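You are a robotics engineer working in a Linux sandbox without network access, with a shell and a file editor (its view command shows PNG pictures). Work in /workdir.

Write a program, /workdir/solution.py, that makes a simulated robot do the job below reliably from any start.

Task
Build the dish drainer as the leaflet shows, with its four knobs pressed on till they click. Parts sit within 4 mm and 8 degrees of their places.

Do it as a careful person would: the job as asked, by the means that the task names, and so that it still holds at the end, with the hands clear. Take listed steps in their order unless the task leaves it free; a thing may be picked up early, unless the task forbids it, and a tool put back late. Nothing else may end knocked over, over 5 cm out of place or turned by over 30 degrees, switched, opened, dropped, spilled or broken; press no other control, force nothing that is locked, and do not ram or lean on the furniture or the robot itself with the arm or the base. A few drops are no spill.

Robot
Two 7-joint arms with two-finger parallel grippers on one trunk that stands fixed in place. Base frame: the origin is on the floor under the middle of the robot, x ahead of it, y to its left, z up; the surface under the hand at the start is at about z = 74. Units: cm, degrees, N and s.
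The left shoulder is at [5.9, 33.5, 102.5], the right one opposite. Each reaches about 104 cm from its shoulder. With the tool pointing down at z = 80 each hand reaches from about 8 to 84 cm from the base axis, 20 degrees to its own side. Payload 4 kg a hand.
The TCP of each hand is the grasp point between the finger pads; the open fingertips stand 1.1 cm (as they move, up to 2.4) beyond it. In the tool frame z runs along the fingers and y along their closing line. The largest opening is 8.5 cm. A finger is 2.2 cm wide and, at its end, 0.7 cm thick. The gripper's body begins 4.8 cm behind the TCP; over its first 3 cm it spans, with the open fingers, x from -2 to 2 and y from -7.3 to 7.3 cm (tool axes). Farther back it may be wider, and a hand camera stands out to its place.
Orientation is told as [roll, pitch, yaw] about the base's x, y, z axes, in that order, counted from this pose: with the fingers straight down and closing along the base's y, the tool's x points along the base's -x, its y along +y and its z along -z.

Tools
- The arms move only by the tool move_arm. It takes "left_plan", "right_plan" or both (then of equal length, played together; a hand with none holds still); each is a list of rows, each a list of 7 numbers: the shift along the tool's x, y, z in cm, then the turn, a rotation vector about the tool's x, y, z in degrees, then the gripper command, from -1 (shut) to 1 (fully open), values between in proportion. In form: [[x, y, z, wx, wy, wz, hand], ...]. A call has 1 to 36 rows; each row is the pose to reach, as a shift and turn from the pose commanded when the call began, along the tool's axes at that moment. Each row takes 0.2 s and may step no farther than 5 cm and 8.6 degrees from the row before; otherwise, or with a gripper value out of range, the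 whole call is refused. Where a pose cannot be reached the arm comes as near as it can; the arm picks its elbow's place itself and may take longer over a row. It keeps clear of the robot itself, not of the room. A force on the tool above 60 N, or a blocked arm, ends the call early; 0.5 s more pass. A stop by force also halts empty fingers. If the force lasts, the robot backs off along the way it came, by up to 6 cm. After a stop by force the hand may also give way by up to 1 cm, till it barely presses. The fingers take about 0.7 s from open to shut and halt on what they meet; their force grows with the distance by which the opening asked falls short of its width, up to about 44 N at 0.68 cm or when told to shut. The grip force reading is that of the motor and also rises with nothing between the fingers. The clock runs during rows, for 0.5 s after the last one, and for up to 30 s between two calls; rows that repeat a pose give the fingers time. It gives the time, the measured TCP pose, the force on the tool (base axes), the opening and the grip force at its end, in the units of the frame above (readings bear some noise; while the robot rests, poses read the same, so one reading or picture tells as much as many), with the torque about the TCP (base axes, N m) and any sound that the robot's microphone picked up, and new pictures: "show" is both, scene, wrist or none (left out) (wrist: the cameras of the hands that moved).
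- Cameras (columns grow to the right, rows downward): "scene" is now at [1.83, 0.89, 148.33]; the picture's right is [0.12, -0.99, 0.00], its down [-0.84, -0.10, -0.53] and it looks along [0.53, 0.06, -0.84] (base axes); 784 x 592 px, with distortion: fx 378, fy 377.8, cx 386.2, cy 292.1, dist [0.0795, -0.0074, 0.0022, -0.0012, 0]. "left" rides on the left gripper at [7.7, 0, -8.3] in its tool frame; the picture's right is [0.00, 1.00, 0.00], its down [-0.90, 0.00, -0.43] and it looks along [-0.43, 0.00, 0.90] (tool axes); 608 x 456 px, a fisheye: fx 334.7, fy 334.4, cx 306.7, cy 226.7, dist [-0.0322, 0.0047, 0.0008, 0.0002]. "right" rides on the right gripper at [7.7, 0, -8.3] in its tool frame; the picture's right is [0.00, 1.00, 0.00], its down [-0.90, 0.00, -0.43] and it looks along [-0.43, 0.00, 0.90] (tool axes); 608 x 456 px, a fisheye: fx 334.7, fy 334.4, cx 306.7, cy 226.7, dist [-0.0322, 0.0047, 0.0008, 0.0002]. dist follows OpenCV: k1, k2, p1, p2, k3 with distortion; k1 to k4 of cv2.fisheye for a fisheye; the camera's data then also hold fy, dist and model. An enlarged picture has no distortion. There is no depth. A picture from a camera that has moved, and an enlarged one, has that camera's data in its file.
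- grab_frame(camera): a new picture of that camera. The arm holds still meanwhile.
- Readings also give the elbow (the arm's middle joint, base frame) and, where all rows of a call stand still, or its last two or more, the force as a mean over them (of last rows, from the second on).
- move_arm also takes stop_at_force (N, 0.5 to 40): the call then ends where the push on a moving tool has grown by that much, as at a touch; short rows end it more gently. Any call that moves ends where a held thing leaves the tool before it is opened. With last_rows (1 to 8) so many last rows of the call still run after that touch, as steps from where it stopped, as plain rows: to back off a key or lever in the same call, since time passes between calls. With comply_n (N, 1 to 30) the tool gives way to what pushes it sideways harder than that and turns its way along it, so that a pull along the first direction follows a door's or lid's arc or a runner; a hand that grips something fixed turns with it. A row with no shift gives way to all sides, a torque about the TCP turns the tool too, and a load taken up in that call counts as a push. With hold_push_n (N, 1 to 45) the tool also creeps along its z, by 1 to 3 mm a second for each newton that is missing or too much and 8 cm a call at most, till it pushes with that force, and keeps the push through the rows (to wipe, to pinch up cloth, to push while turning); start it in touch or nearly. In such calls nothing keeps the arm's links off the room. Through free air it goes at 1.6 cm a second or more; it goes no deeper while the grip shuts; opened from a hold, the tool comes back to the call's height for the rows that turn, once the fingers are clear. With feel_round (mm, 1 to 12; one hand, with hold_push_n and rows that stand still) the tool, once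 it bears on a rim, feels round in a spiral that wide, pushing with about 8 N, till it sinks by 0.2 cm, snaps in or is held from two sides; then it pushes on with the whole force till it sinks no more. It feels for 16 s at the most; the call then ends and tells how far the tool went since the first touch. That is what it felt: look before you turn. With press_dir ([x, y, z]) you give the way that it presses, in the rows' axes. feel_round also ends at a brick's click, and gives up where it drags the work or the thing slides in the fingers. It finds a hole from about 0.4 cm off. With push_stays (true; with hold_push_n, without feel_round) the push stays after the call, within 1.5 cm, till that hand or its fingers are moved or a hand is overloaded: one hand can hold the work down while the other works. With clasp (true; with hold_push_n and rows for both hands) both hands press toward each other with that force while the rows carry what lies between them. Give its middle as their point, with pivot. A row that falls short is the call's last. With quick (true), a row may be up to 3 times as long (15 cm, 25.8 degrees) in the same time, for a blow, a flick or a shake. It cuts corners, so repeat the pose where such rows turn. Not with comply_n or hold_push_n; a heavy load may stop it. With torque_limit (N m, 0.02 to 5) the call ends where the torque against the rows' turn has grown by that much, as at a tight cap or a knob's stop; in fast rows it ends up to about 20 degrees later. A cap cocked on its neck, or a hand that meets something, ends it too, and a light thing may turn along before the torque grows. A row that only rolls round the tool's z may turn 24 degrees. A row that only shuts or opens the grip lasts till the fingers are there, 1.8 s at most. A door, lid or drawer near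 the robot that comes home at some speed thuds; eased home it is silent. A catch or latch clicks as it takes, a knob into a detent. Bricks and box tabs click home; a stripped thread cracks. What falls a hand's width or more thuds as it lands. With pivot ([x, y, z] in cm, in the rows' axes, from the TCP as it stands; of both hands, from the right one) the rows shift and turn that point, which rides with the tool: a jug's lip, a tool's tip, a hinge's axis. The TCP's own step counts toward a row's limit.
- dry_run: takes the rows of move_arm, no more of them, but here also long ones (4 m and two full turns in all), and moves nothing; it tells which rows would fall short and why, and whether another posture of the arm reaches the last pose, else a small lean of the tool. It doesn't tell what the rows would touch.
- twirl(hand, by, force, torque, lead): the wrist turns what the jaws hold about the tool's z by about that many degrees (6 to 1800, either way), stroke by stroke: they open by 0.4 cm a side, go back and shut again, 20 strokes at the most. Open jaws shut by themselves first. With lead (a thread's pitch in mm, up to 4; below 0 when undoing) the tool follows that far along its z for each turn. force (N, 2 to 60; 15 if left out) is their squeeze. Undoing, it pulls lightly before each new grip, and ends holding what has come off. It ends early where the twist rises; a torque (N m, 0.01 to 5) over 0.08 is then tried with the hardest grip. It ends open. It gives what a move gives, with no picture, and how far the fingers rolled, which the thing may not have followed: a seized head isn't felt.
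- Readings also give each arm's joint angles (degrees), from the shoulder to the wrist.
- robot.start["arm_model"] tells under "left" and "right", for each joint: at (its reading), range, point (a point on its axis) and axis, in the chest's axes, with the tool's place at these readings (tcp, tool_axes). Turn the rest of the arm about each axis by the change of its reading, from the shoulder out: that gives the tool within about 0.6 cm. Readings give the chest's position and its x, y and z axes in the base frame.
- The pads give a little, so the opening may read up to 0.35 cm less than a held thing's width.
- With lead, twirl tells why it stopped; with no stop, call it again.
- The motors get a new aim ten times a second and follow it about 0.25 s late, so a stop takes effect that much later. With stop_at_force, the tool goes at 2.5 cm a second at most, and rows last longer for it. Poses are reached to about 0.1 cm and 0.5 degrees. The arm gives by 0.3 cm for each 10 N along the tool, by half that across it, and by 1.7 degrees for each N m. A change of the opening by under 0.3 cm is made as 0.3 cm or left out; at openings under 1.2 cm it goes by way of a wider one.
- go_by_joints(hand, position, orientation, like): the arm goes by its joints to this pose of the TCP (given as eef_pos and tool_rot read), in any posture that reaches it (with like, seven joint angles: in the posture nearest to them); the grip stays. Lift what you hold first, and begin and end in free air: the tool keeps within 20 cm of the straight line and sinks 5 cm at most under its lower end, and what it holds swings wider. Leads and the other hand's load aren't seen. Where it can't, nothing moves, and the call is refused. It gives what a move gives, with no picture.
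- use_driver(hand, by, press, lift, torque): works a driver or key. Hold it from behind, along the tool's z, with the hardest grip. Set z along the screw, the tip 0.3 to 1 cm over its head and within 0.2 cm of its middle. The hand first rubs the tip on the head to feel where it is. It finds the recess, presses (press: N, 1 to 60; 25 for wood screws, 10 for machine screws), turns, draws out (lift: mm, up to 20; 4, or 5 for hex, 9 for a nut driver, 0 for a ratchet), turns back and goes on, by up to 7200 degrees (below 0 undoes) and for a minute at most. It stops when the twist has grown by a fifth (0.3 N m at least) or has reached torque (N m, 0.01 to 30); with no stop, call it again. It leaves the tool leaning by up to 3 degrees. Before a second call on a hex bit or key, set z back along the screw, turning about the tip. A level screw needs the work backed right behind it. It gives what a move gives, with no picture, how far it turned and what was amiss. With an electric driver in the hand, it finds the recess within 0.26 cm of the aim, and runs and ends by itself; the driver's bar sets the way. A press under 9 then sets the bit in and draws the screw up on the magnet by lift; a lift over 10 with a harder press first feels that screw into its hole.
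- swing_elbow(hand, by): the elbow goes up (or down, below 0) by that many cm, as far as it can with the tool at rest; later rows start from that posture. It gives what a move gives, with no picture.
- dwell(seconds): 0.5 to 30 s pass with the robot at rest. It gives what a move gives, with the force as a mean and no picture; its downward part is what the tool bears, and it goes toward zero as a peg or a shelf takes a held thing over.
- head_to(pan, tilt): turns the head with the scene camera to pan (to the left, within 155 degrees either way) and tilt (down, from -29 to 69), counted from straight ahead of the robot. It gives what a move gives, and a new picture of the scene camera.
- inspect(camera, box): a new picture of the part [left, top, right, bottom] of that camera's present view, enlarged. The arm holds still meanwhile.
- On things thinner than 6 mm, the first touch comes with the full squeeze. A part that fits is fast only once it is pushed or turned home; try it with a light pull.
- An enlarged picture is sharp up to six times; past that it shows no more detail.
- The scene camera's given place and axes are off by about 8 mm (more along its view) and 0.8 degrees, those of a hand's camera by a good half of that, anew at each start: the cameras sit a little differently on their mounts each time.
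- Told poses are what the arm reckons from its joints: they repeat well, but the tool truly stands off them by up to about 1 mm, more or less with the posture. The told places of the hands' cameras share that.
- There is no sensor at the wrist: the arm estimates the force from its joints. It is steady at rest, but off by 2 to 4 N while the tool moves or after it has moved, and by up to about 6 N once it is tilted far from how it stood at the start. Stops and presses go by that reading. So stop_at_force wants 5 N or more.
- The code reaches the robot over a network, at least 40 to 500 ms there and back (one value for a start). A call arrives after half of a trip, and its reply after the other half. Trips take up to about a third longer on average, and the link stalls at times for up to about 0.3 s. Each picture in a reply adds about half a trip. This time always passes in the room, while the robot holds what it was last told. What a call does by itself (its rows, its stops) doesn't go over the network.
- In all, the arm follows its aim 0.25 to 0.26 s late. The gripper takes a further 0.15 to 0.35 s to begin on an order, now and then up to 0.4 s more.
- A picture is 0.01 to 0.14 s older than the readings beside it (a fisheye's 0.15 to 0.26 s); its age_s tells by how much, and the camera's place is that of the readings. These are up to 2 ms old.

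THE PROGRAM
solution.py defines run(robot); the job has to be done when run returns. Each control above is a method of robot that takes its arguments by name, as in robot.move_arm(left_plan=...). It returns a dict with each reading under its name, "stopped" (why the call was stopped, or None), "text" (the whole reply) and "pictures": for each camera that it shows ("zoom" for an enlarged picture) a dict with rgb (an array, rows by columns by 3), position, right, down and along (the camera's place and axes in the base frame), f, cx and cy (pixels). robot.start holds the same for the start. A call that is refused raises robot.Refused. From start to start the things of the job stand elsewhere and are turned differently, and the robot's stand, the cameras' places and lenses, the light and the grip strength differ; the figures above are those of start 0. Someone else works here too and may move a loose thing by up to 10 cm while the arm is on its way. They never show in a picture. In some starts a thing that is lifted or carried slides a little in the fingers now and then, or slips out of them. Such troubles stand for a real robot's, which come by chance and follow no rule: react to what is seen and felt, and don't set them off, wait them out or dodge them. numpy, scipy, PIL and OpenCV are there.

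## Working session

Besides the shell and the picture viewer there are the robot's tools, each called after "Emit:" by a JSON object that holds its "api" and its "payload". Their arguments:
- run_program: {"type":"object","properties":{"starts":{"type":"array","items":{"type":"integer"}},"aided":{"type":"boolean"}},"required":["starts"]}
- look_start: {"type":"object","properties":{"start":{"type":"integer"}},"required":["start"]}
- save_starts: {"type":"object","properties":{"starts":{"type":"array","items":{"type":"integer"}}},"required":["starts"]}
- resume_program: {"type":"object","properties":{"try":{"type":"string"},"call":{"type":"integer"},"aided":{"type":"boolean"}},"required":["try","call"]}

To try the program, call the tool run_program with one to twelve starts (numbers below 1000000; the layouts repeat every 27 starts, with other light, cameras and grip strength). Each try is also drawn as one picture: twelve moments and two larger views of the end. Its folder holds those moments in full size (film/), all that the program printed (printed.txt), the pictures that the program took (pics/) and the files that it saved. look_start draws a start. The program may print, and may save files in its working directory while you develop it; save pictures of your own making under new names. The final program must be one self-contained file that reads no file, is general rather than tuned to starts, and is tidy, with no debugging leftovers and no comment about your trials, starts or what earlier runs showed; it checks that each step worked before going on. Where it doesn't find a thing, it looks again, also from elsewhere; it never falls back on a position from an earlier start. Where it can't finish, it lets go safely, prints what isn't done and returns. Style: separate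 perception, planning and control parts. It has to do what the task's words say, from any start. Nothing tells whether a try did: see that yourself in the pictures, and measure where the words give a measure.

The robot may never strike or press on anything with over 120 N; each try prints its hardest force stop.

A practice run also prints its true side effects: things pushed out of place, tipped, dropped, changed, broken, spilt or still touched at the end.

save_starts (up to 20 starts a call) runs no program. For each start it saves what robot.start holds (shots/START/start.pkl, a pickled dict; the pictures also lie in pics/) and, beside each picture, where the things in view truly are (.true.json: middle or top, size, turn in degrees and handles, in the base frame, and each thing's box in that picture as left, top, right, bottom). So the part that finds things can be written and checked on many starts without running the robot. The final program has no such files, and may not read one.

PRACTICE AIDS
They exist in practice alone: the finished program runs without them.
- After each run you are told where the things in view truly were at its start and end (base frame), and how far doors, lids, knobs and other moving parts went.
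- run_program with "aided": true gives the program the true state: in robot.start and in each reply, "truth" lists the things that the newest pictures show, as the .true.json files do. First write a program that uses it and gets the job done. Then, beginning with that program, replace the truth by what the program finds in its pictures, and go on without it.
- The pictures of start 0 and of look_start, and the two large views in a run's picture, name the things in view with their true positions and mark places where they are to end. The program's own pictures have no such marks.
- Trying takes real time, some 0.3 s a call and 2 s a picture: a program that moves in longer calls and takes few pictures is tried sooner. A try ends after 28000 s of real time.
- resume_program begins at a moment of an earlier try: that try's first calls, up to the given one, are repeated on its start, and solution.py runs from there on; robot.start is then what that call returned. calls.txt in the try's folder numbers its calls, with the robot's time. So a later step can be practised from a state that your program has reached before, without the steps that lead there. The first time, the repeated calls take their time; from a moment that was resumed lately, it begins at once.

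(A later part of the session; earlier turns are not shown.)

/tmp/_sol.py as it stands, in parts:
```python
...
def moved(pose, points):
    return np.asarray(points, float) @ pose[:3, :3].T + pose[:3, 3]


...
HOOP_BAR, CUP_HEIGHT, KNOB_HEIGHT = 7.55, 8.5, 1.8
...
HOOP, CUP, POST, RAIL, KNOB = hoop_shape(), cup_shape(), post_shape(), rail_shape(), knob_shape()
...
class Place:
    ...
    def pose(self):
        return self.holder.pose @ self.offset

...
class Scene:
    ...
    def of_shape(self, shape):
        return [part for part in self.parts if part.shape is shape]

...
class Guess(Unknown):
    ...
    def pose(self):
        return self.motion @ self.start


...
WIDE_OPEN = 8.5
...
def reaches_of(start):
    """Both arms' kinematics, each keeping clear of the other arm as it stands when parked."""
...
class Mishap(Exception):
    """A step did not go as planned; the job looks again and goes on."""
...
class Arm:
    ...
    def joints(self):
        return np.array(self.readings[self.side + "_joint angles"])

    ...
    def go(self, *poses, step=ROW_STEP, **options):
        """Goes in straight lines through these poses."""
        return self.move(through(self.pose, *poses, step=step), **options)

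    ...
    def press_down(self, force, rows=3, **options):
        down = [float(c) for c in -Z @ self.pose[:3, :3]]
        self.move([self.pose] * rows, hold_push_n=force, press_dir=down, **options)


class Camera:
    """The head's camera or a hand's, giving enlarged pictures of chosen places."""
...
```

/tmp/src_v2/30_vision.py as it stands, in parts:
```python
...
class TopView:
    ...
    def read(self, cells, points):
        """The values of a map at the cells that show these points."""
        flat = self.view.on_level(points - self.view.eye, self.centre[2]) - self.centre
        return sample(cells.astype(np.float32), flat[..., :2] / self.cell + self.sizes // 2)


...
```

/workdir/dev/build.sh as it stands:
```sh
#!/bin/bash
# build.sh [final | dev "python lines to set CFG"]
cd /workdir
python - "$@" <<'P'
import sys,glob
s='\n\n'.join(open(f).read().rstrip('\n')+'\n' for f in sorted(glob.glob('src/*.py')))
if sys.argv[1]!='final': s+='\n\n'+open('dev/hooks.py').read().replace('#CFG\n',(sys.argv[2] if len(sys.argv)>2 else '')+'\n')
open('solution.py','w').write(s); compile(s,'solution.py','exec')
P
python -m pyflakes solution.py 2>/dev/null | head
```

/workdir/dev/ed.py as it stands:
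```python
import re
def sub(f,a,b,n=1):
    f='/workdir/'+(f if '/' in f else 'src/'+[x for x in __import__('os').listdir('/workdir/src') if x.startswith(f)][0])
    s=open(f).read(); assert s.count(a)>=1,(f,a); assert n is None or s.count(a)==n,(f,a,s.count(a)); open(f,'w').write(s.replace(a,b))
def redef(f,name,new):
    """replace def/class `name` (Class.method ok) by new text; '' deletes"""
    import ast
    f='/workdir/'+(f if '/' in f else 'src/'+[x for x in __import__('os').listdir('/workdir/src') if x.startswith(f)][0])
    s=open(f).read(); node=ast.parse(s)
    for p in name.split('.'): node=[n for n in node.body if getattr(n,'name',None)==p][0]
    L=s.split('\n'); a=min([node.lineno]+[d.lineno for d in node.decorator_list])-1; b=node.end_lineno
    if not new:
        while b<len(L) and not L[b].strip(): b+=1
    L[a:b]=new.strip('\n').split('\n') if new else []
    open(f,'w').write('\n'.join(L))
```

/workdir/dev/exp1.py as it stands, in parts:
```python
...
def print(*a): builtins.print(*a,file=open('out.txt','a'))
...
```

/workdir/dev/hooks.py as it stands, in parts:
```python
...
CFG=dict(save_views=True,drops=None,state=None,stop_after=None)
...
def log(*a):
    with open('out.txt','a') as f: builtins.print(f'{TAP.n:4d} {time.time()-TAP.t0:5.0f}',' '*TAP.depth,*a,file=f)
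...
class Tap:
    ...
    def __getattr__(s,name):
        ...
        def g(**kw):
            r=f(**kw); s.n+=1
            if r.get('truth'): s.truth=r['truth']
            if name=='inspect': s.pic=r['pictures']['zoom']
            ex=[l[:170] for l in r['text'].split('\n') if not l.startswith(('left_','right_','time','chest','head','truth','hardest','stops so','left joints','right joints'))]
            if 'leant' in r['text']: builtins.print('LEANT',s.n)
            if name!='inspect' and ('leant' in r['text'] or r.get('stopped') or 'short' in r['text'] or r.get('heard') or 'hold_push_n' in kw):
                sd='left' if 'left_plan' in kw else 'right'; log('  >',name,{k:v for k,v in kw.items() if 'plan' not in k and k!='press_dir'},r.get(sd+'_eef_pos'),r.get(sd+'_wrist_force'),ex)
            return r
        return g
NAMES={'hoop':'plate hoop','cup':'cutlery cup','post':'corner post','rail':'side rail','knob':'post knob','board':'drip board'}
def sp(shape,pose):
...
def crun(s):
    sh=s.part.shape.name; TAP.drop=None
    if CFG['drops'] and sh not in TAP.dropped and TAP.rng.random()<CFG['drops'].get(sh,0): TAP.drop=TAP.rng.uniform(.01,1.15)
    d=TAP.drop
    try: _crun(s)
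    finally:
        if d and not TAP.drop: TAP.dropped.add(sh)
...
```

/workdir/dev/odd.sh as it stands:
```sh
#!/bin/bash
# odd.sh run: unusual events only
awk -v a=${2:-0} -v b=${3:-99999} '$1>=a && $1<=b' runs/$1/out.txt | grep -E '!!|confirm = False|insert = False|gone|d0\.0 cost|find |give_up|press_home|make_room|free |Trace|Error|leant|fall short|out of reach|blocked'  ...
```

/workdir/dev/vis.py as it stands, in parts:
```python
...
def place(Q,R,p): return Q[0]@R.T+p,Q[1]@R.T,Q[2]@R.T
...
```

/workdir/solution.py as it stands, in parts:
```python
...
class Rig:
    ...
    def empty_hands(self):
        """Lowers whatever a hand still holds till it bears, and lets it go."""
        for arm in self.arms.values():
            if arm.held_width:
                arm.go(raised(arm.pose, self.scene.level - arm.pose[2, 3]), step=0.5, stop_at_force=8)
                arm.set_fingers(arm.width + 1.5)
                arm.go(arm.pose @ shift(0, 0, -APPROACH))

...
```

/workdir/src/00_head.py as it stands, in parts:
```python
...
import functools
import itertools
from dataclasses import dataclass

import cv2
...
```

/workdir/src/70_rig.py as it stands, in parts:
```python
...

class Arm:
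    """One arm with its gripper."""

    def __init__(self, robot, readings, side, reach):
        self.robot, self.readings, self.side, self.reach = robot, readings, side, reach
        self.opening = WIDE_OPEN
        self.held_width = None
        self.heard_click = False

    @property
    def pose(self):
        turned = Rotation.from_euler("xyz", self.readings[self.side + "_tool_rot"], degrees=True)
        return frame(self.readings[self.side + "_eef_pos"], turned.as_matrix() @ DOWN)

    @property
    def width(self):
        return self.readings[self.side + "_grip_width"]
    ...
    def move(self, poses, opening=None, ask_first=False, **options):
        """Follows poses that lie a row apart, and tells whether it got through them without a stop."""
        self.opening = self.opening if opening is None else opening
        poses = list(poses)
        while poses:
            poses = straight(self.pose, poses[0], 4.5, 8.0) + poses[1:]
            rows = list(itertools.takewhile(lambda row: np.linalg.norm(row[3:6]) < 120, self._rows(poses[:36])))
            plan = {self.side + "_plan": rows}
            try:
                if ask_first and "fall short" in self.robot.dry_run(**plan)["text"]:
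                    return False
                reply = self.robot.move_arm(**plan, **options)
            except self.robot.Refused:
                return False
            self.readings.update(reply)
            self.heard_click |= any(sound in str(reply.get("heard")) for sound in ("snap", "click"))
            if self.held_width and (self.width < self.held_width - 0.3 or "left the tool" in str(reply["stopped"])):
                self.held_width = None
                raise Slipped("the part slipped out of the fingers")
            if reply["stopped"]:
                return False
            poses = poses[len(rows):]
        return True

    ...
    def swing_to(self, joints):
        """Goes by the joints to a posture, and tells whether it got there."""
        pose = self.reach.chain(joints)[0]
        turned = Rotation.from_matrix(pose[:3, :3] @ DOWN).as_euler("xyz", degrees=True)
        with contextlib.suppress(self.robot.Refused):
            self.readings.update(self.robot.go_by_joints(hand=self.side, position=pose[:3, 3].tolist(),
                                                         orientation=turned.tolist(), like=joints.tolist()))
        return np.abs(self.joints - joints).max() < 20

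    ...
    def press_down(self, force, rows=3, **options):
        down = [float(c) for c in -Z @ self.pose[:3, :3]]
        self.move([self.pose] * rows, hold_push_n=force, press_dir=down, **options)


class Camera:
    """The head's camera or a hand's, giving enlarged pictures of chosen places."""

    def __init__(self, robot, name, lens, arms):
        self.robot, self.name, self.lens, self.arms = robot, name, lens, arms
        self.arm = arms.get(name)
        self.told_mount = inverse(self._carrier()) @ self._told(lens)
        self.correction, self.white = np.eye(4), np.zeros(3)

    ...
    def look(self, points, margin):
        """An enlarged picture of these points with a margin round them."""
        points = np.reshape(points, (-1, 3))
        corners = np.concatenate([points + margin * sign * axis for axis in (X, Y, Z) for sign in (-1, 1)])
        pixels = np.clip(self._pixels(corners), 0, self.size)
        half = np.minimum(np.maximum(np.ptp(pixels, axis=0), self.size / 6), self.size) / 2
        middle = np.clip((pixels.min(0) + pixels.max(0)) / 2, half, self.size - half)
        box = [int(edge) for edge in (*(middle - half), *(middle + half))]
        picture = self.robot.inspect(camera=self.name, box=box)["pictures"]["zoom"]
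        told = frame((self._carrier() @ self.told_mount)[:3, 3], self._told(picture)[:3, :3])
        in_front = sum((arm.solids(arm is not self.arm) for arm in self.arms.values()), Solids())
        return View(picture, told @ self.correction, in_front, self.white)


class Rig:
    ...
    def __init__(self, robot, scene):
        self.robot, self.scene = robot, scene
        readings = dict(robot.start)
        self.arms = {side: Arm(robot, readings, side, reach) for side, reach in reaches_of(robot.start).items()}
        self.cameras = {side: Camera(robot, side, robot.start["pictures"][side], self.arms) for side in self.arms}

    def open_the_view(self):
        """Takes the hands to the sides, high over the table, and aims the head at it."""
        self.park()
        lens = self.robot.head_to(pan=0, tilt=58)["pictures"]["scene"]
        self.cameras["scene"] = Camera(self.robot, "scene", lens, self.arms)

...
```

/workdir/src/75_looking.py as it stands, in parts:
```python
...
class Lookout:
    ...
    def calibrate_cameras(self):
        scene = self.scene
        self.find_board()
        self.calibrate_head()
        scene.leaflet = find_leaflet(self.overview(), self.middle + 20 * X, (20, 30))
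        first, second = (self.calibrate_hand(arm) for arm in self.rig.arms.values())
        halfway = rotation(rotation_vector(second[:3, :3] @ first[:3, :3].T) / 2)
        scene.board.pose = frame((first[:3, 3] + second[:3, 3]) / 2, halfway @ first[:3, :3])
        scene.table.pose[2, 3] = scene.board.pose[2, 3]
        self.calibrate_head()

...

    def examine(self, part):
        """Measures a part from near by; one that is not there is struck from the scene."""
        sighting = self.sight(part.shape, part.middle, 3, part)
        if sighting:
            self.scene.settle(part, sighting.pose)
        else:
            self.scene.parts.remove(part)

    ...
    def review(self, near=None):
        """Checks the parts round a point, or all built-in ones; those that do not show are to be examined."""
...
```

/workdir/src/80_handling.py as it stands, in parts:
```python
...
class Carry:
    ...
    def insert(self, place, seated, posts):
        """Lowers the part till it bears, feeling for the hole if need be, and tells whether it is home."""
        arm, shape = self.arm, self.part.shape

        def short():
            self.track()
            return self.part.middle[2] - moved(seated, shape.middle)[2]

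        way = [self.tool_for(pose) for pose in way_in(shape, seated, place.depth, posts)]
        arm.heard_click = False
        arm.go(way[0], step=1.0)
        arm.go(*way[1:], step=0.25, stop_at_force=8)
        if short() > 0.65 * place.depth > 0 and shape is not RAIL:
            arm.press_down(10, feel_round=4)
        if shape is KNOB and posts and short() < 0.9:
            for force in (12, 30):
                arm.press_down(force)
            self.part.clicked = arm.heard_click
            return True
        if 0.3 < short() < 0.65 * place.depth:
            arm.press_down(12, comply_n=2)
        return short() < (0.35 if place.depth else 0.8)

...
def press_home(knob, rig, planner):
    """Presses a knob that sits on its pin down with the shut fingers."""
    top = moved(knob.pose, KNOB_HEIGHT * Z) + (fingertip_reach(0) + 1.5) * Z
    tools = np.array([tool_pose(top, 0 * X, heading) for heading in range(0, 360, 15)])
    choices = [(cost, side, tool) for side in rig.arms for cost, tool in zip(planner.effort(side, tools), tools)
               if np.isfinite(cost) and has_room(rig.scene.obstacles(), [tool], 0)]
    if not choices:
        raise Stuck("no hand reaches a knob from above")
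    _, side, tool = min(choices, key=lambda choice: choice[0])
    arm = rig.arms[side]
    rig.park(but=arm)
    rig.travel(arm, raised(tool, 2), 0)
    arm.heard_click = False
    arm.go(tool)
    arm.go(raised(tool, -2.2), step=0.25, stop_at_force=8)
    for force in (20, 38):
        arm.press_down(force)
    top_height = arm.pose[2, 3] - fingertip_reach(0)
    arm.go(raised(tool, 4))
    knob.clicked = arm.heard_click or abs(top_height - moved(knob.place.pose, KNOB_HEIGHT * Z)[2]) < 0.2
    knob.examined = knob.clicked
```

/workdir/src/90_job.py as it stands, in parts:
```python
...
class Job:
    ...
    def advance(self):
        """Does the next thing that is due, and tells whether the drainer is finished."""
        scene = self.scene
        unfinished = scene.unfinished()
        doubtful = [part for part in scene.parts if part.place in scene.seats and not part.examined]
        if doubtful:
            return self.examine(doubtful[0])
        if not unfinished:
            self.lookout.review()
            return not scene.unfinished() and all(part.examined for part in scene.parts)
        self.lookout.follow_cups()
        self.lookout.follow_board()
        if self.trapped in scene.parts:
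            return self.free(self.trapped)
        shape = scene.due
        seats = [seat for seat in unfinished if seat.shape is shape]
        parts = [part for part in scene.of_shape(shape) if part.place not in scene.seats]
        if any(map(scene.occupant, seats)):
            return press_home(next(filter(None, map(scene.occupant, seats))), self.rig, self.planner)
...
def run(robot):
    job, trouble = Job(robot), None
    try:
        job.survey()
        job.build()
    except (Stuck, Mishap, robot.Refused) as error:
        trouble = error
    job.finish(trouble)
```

```bash
cd /workdir; awk '$1>=619 && $1<=654' runs/019_start2/out.txt | sed -E 's/ +/ /g' | cut -c1-200 | grep -v locate; grep -l "pop" runs/01[3-9]*/out.txt; grep -ho "heard: [a-z, ]*" runs/01[3-9]*/out.txt | sort | uniq -c; tail -c 600 runs/019_start2/printed.txt; ls runs/019_start2
```

```text
 619 1209 find knob [ 53.91 -33.91 76.83]
 620 1210 sight knob [ 50.5 -40.75 75.44] 4.42126704035519
 627 1225 sight = S([ 50.65 -41.11 75.74] up [ 0. 0. -1.] sup 0.92 ev 176 seen 3.0)
 631 1230 carry Leg(knob [ 43.26 -40.73 74.8 ] tilt 0.2 [err [-0.04 -0.03 -0.1 ] t0] right grip 0 tilt 0/0 -> [56.56 -6.64 84.34] d1.2 cost 4.9)
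 635 1237 confirm = True knob [ 43.27 -40.77 74.79] tilt 0.3 [err [-0.03 -0.07 -0.11] t0] knob [ 0.01 -0.05 -0.01 -0.01 -0.03 -0. ] sup 0.88 seen 1.2
 639 1242 confirm = True knob [ 43.27 -40.73 74.79] tilt 0.3 [err [-0.03 -0.03 -0.11] t0] knob [ 0.01 0.04 -0.01 0.01 -0.03 -0. ] sup 0.75 seen 0.8
 641 1246 take = width 2.17
 646 1256 measure_in_hand = knob [56.6 -6.66 88.09] tilt 0.4 [err [ 0. -0.06 -0.11] t0] knob [-0. 0.01 -0.36 0.05 0.33 0. ] sup 0.90 seen 0.7 | board [-0.01 -0.01 -0.01 0. 0. -0.01] sup 0.21 seen 0.1 
 649 1265 > move_arm {'hold_push_n': 12} [56.58, -6.52, 86.83] [-0.7, -2.8, 12.5] []
 650 1268 > move_arm {'hold_push_n': 30} [56.61, -6.53, 86.75] [-3.8, -5.6, 28.5] ['heard: snap']
 650 1268 insert = True off [0.03 0.09 0.09] click True
 651 1272 > move_arm {} [56.67, -6.49, 86.92] [-0.5, -2.0, 0.3] ['heard: pop']
 654 1275 confirm = True knob [56.56 -6.64 85.24] tilt 0.0 [err [-0.04 -0.14 -0.26] t0] placed knob [ 0. -0.04 0.09 -0.53 -0.12 -0.01] sup 0.96 seen 1.5
runs/014_start8/out.txt
runs/019_start2/out.txt
      1 heard: pop
      1 heard: pop, thud
     93 heard: snap
      9 heard: thud
      1 heard: thud, thud
The drainer is built, and its four knobs have clicked.
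calls 759 secs 1502
calls.txt
d
film
film.png
out.txt
pics
printed.txt
solution.py
```

```bash
cd /workdir; grep -B6 -A3 "pop" runs/014_start8/out.txt | sed -E 's/ +/ /g' | cut -c1-180; echo; grep -h "heard: snap" -A1 runs/01[89]*/out.txt | grep -E "snap|insert" | sed -E 's/ +/ /g; s/.*hold_push_n.: ([0-9]+)\} /\1 /; s/.*insert = /  /' | paste - - | awk '{print}' | sed -E "s/\['heard: snap'\]//" | cut -c1-110 | head -70
```

```text
 527 1473 > dry_run {} None None ['left hand would fall short: row 14, 15, 16, 17, 18, 19, 20, 21, 22, 23, 24, 25, 26, 27 (row 14: joint 4, 6, 7 at its end (1 is at the shoulder); 
 527 1473 carry !! Mishap the arm does not reach there
 529 1492 carry Leg(knob [ 24.05 -23.16 74.9 ] tilt 180.0 [err [0.05 0.04 0. ] t180] left grip 19 tilt 35/55 -> [ 38.2 -26.42 76.28] d0.0 cost 25.7)
 534 1526 confirm = True knob [ 24.01 -23.14 74.86] tilt 179.9 [err [ 0.01 0.06 -0.04] t180] knob [-0.04 0.02 -0.05 -0.06 -0.09 -0. ] sup 0.91 seen 1.7
 538 1539 confirm = True knob [ 24.08 -23.25 74.84] tilt 179.8 [err [ 0.08 -0.05 -0.06] t180] knob [ 0.07 -0.11 -0.01 -0.05 -0.03 -0. ] sup 0.74 seen 1.0
 540 1546 take = width 2.17
 542 1563 > move_arm {} [27.8, -22.93, 87.79] [1.5, -0.1, -0.5] ['left hand out of reach, approached as far as the arm can: row 2 (row 2: joint 6, 7 at its end (1 is at the shoulde
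 542 1563 give_up
 543 1567 > move_arm {} [27.95, -22.97, 87.89] [1.8, -0.2, -0.5] ['left hand out of reach, approached as far as the arm can: row 2 (row 2: joint 6, 7 at its end (1 is at the should
 544 1571 > move_arm {} [28.29, -23.11, 88.33] [1.7, -0.8, 0.1] ['left hand out of reach, approached as far as the arm can: row 1 (row 1: joint 6, 7 at its end (1 is at the shoulde

30 [50.93, 22.7, 86.99] [-0.5, -0.1, 26.5] 	  True off [ 0.1 -0. 0.1] click True
30 [32.26, 23.28, 87.06] [-1.2, -3.1, 26.6] 	  True off [0.07 0.06 0.14] click True
30 [51.01, -4.46, 87.11] [-2.4, -2.5, 26.9] 	  True off [0.12 0.06 0.16] click True
30 [32.27, -5.13, 87.02] [-0.2, 3.3, 27.6] 	  True off [ 0.06 -0.1 0.14] click True
30 [53.0, 21.06, 86.86] [-0.7, 0.8, 25.9] 	  True off [-0.03 -0.01 0.17] click True
30 [34.78, 23.41, 86.79] [-1.5, 0.4, 26.7] 	  True off [ 0.07 -0.02 0.12] click True
30 [30.64, -3.38, 87.98] [-1.0, 2.2, 27.4] 	  True off [0.08 0.02 0.02] click True
30 [49.26, -5.87, 86.82] [-3.7, -1.2, 25.4] 	  True off [0.17 0.07 0.11] click True
30 [48.08, 13.04, 86.75] [-0.7, -3.7, 23.3] 	  True off [0.03 0.07 0.16] click True
30 [29.65, 12.68, 86.77] [-1.6, -5.4, 24.6] 	  True off [0.04 0.06 0.19] click True
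30 [49.0, -14.62, 86.78] [-1.5, -3.0, 26.3] 	  True off [ 0.1 -0.01 0.19] click True
30 [30.43, -15.16, 86.92] [1.6, 3.1, 26.6] 	  True off [ 0.06 -0.1 0.13] click True
30 [57.91, 11.74, 86.96] [1.6, 0.1, 25.2] 	  True off [ 0.07 -0.05 0.1 ] click True
30 [39.26, 12.94, 86.92] [0.3, -1.7, 25.3] 	  True off [0.04 0. 0.13] click True
30 [64.16, 18.86, 86.96] [-3.4, 1.5, 25.9] 	  True off [ 0.1 -0.05 0.14] click True
30 [46.01, 18.13, 86.95] [0.1, 0.2, 24.6] 	  True off [0.01 0.06 0.09] click True
30 [47.26, -9.99, 86.95] [0.4, -1.1, 29.5] 	  True off [0.08 0.08 0.16] click True
30 [65.82, -8.68, 86.88] [-0.1, 0.4, 25.7] 	  True off [ 0.03 -0.01 0.11] click True
30 [70.5, 22.44, 86.95] [1.8, 0.7, 22.7] 	  True off [ 0.07 -0.06 0.08] click True
30 [52.37, 21.67, 86.98] [-1.0, -0.2, 25.8] 	  True off [ 0.04 -0.09 0.16] click True
30 [71.23, -4.83, 86.8] [-0.6, -2.3, 22.6] 	  True off [0.04 0.01 0.1 ] click True
30 [52.76, -5.32, 86.81] [-0.9, -2.2, 24.4] 	  True off [0.09 0.02 0.06] click True
30 [49.63, 12.29, 87.09] [-1.0, 1.3, 27.7] 	  True off [-0.03 0. 0.17] click True
30 [31.25, 11.6, 86.98] [-1.9, -1.8, 26.9] 	  True off [0.08 0.04 0.14] click True
30 [51.73, -14.91, 86.89] [-2.2, -1.0, 24.9] 	  True off [0.17 0.06 0.17] click True
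30 [33.16, -16.11, 86.89] [-1.3, -1.8, 26.5] 	  True off [ 0.07 -0.06 0.13] click True
30 [61.6, 24.4, 86.82] [-3.6, 1.3, 29.2] 	  True off [ 0.16 -0. 0.12] click True
30 [43.05, 23.76, 87.11] [-2.2, -2.2, 25.8] 	  True off [0.03 0.07 0.11] click True
30 [63.09, -2.97, 87.1] [-2.8, -1.0, 25.9] 	  True off [ 0.07 -0.03 0.11] click True
30 [44.69, -3.77, 87.09] [-2.9, -1.0, 27.6] 	  True off [0.12 0.01 0.13] click True
30 [54.47, 17.39, 86.85] [-0.3, 1.0, 24.4] 	  True off [ 0.04 -0.02 0.11] click True
30 [35.91, 17.81, 86.79] [-0.5, -0.8, 26.0] 	  True off [ 0.08 -0.1 0.13] click True
30 [53.69, -9.72, 86.96] [0.5, -1.8, 23.7] 	  True off [0.02 0.06 0.13] click True
30 [35.22, -9.85, 86.84] [-0.2, -0.6, 24.1] 	  True off [ 0.04 -0.08 0.08] click True
30 [63.96, 12.2, 86.85] [-1.6, 1.1, 24.7] 	  True off [ 0.12 -0.02 0.09] click True
30 [45.43, 12.6, 86.77] [-4.2, -1.7, 24.9] 	  True off [0.09 0.03 0.03] click True
30 [64.02, -15.04, 86.79] [-1.7, -0.6, 22.1] 	  True off [0.1 0.03 0.03] click True
30 [45.94, -14.65, 86.96] [-2.0, -1.4, 28.2] 	  True off [0.1 0.02 0.08] click True
30 [56.81, 16.55, 86.96] [0.4, 1.2, 23.8] 	  True off [ 0.15 -0.01 0.12] click True
30 [38.57, 18.71, 86.86] [-1.1, 0.1, 22.8] 	  True off [0.08 0.05 0.11] click True
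30 [53.46, -10.54, 86.79] [-0.7, -1.9, 22.2] 	  True off [ 0.08 -0.04 0.12] click True
30 [35.09, -8.82, 86.79] [-0.6, 0.2, 24.0] 	  True off [ 0.01 -0.04 0.03] click True
30 [58.14, 20.85, 86.88] [-1.5, 1.1, 26.6] 	  True off [0.09 0. 0.08] click True
30 [39.59, 22.11, 86.99] [-1.4, -2.0, 26.3] 	  True off [-0.01 0.01 0.1 ] click True
30 [56.61, -6.53, 86.75] [-3.8, -5.6, 28.5] 	  True off [0.03 0.09 0.09] click True
12 [38.4, -5.94, 86.97] [-1.8, -1.2, 11.6] 	30 [62.28, 20.73, 87.09] [-1.2, -1.7, 26.5] ['heard: snap']
  True off [ 0.1 -0.06 0.12] click True	30 [43.8, 20.92, 87.1] [-1.5, -0.4, 28.8] 
  True off [ 0.11 -0.07 0.04] click True	30 [61.65, -6.51, 87.11] [-1.4, 0.0, 27.4] 
  True off [0.1 0.01 0.04] click True	30 [43.17, -6.18, 87.12] [-1.4, -1.8, 28.8] 
  True off [0.03 0.07 0.11] click True	30 [57.81, 12.27, 87.11] [-0.4, -2.6, 24.7] 
  True off [0.01 0.04 0.1 ] click True	30 [39.3, 13.03, 87.07] [0.0, -0.8, 25.7] 
  True off [0.13 0.07 0.12] click True	30 [56.89, -15.42, 86.97] [-0.1, -0.2, 24.6] 
  True off [ 0.06 -0.03 0.1 ] click True	30 [38.08, -14.69, 86.99] [1.1, -2.9, 24.6] 
  True off [0.04 0.03 0.04] click True	30 [66.21, 18.85, 86.83] [-2.4, -1.9, 25.0] 
  True off [0.09 0.04 0.15] click True	30 [69.16, -8.26, 86.84] [-2.2, -1.2, 22.8] 
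  True off [-0.01 0.1 0.12] click True	20 [47.68, 16.92, 88.58] [-0.4, -2.1, 16.7] 
30 [51.09, -10.24, 86.84] [-2.2, -2.7, 25.7] 	  True off [ 0.06 0.04 -0.03] click True
```

```bash
cd /workdir; grep -n "pop" runs/014_start8/out.txt | cut -c1-600;  grep -n -E "^ *6(49|5[0-3])\b" runs/019_start2/calls.txt | cut -c1-300
```

```text
192: 542  1563      > move_arm {} [27.8, -22.93, 87.79] [1.5, -0.1, -0.5] ['left hand out of reach, approached as far as the arm can: row 2 (row 2: joint 6, 7 at its end (1 is at the shoulder); short by 0.1 cm and 8.0 degrees)', "left joints allow a turn about the tool's z of: [360.0, 0.0]", 'the left upper arm leant on something, up to 63 N', 'heard: pop, thud', 'hardest press of base, trunk or arm so far: 63 N', 'stops so far: 1', 'stopped in row 3 (left hand): the arm was blocked (upper arm on something outside); the commanded pose is now the measured one']
649:649 888.2 s move_arm
650:650 889.5 s move_arm
651:651 892.1 s move_arm
652:652 893.1 s move_arm
653:653 893.3 s inspect
```

```bash
cd /workdir; export OMP_NUM_THREADS=1; python - <<'P'
exec(open('/workdir/dev/ed.py').read())
sub('70','''class Arm:
    """One arm with its gripper."""

    def __init__(self, robot, readings, side, reach):
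        self.robot, self.readings, self.side, self.reach = robot, readings, side, reach
        self.opening = WIDE_OPEN
        self.held_width = None
        self.heard_click = False
''','''class Link:
    """The robot's controls, its latest readings, and the sounds that it has heard."""

    def __init__(self, robot):
        self.robot, self.readings, self.sounds = robot, dict(robot.start), []

    def call(self, control, **arguments):
        try:
            reply = getattr(self.robot, control)(**arguments)
        except self.robot.Refused as refusal:
            raise Mishap(f"the robot refused a call ({refusal})") from None
        self.readings.update(reply)
        self.sounds += re.findall("snap|click|pop", str(reply.get("heard")))
        return reply

    def heard(self, *sounds):
        """Whether one of these sounds has come since it was last asked for."""
        count = len(self.sounds)
        self.sounds = [sound for sound in self.sounds if sound not in sounds]
        return len(self.sounds) < count


class Arm:
    """One arm with its gripper."""

    def __init__(self, link, side, reach):
        self.link, self.readings, self.side, self.reach = link, link.readings, side, reach
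        self.opening = WIDE_OPEN
        self.held_width = None
''')
sub('70','''            try:
                if ask_first and "fall short" in self.robot.dry_run(**plan)["text"]:
                    return False
                reply = self.robot.move_arm(**plan, **options)
            except self.robot.Refused:
                return False
            self.readings.update(reply)
            self.heard_click |= any(sound in str(reply.get("heard")) for sound in ("snap", "click"))
''','''            if ask_first and "fall short" in self.link.call("dry_run", **plan)["text"]:
                return False
            reply = self.link.call("move_arm", **plan, **options)
''')
sub('70','''        with contextlib.suppress(self.robot.Refused):
            self.readings.update(self.robot.go_by_joints(hand=self.side, position=pose[:3, 3].tolist(),
                                                         orientation=turned.tolist(), like=joints.tolist()))
''','''        self.link.call("go_by_joints", hand=self.side, position=pose[:3, 3].tolist(), orientation=turned.tolist(),
                       like=joints.tolist())
''')
sub('70','''hold_push_n=force, press_dir=down, **options)
''','''hold_push_n=force, press_dir=down, **options)

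    def snap_down(self, *forces):
        """Presses with one force after the other, and tells whether something was heard to snap in."""
        self.link.heard("snap", "click")
        for force in forces:
            self.press_down(force)
        return self.link.heard("snap", "click")
''')
sub('70','''    def __init__(self, robot, name, lens, arms):
        self.robot, self.name, self.lens, self.arms = robot, name, lens, arms''','''    def __init__(self, link, name, lens, arms):
        self.link, self.name, self.lens, self.arms = link, name, lens, arms''')
sub('70','self.robot.inspect(camera=self.name, box=box)','self.link.call("inspect", camera=self.name, box=box)')
sub('70','''        self.robot, self.scene = robot, scene
        readings = dict(robot.start)
        self.arms = {side: Arm(robot, readings, side, reach) for side, reach in reaches_of(robot.start).items()}
        self.cameras = {side: Camera(robot, side, robot.start["pictures"][side], self.arms) for side in self.arms}''','''        self.link, self.scene = Link(robot), scene
        self.arms = {side: Arm(self.link, side, reach) for side, reach in reaches_of(robot.start).items()}
        self.cameras = {side: Camera(self.link, side, robot.start["pictures"][side], self.arms) for side in self.arms}''')
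sub('70','''self.robot.head_to(pan=0, tilt=58)["pictures"]["scene"]
        self.cameras["scene"] = Camera(self.robot,''','''self.link.call("head_to", pan=0, tilt=58)["pictures"]["scene"]
        self.cameras["scene"] = Camera(self.link,''')
sub('70','''        self.readings.update(reply)
        self.sounds''','''        self.readings.update((name, value) for name, value in reply.items() if name.startswith(("left", "right")))
        self.sounds''')
sub('00','import itertools\n','import itertools\nimport re\n')
sub('80','''        arm.heard_click = False
        arm.go(way[0], step=1.0)''','''        arm.go(way[0], step=1.0)''')
sub('80','''            for force in (12, 30):
                arm.press_down(force)
            self.part.clicked = arm.heard_click
''','''            self.part.clicked = arm.snap_down(12, 30)
''')
sub('80','''    arm.heard_click = False
    arm.go(tool)
''','''    arm.go(tool)
''')
sub('80','''    for force in (20, 38):
        arm.press_down(force)
''','''    snapped = arm.snap_down(20, 38)
''')
sub('80','knob.clicked = arm.heard_click or abs(top_height - moved(knob.place.pose, KNOB_HEIGHT * Z)[2]) < 0.2','knob.clicked = snapped or abs(top_height - moved(knob.place.pose, KNOB_HEIGHT * Z)[2]) < 0.35')
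sub('90','''        scene = self.scene
        unfinished = scene.unfinished()
''','''        scene = self.scene
        if self.rig.link.heard("pop"):
            return self.distrust_knobs()
        unfinished = scene.unfinished()
''')
sub('90','''            return not scene.unfinished() and all(part.examined for part in scene.parts)
''','''            return not (scene.unfinished() or "pop" in self.rig.link.sounds) and all(p.examined for p in scene.parts)
''')
sub('90','''    def examine(self, part):''','''    def distrust_knobs(self):
        """A catch has let go, so each knob has to be pressed again."""
        for knob in self.scene.of_shape(KNOB):
            knob.clicked = False
        self.lookout.review()

    def examine(self, part):''')
sub('90','except (Stuck, Mishap, robot.Refused) as error:','except (Stuck, Mishap) as error:')
sub('dev/hooks.py',"            if 'leant' in r['text']: builtins.print('LEANT',s.n)\n","            if 'leant' in r['text']: builtins.print('LEANT',s.n)\n            if name=='inspect' and r.get('heard'): log('inspect heard',r['heard'])\n            if CFG.get('fakepop') and 'snap' in str(r.get('heard')):\n                CFG['fakepop']-=1\n                if not CFG['fakepop']: r['heard']='snap, pop'\n")
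P
sed -i "s/give_up|/heard: .*pop|give_up|/" dev/odd.sh
grep -n "robot\.\|heard_click" src/*.py | cut -c1-140; dev/build.sh dev "CFG.update(drops={'hoop':.2,'cup':.3,'post':.25,'rail':.25,'knob':.25},seed=2,fakepop=3)"
```

```text
src/30_vision.py:297:        """The cells that show neither these solids nor the robot."""
src/70_rig.py:21:        self.robot, self.readings, self.sounds = robot, dict(robot.start), []
src/70_rig.py:26:        except self.robot.Refused as refusal:
src/70_rig.py:172:        self.arms = {side: Arm(self.link, side, reach) for side, reach in reaches_of(robot.start).items()}
src/70_rig.py:173:        self.cameras = {side: Camera(self.link, side, robot.start["pictures"][side], self.arms) for side in self.arms}
```

```bash
cd /workdir; export OMP_NUM_THREADS=1; python - <<'P'
exec(open('/workdir/dev/ed.py').read())
sub('90','''        scene = self.scene
        if self.rig.link.heard("pop"):''','''        scene = self.scene
        self.rig.empty_hands()
        if self.rig.link.heard("pop"):''')
P
pkill -f fall_test; dev/build.sh dev "CFG.update(drops={'hoop':.2,'cup':.3,'post':.25,'rail':.25,'knob':.25},seed=2,fakepop=3)"; sed -i 's/TAP.rng.uniform(.01,1.15)/TAP.rng.uniform(.05,1.0)/' dev/hooks.py solution.py
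```

```text
(no output)
```

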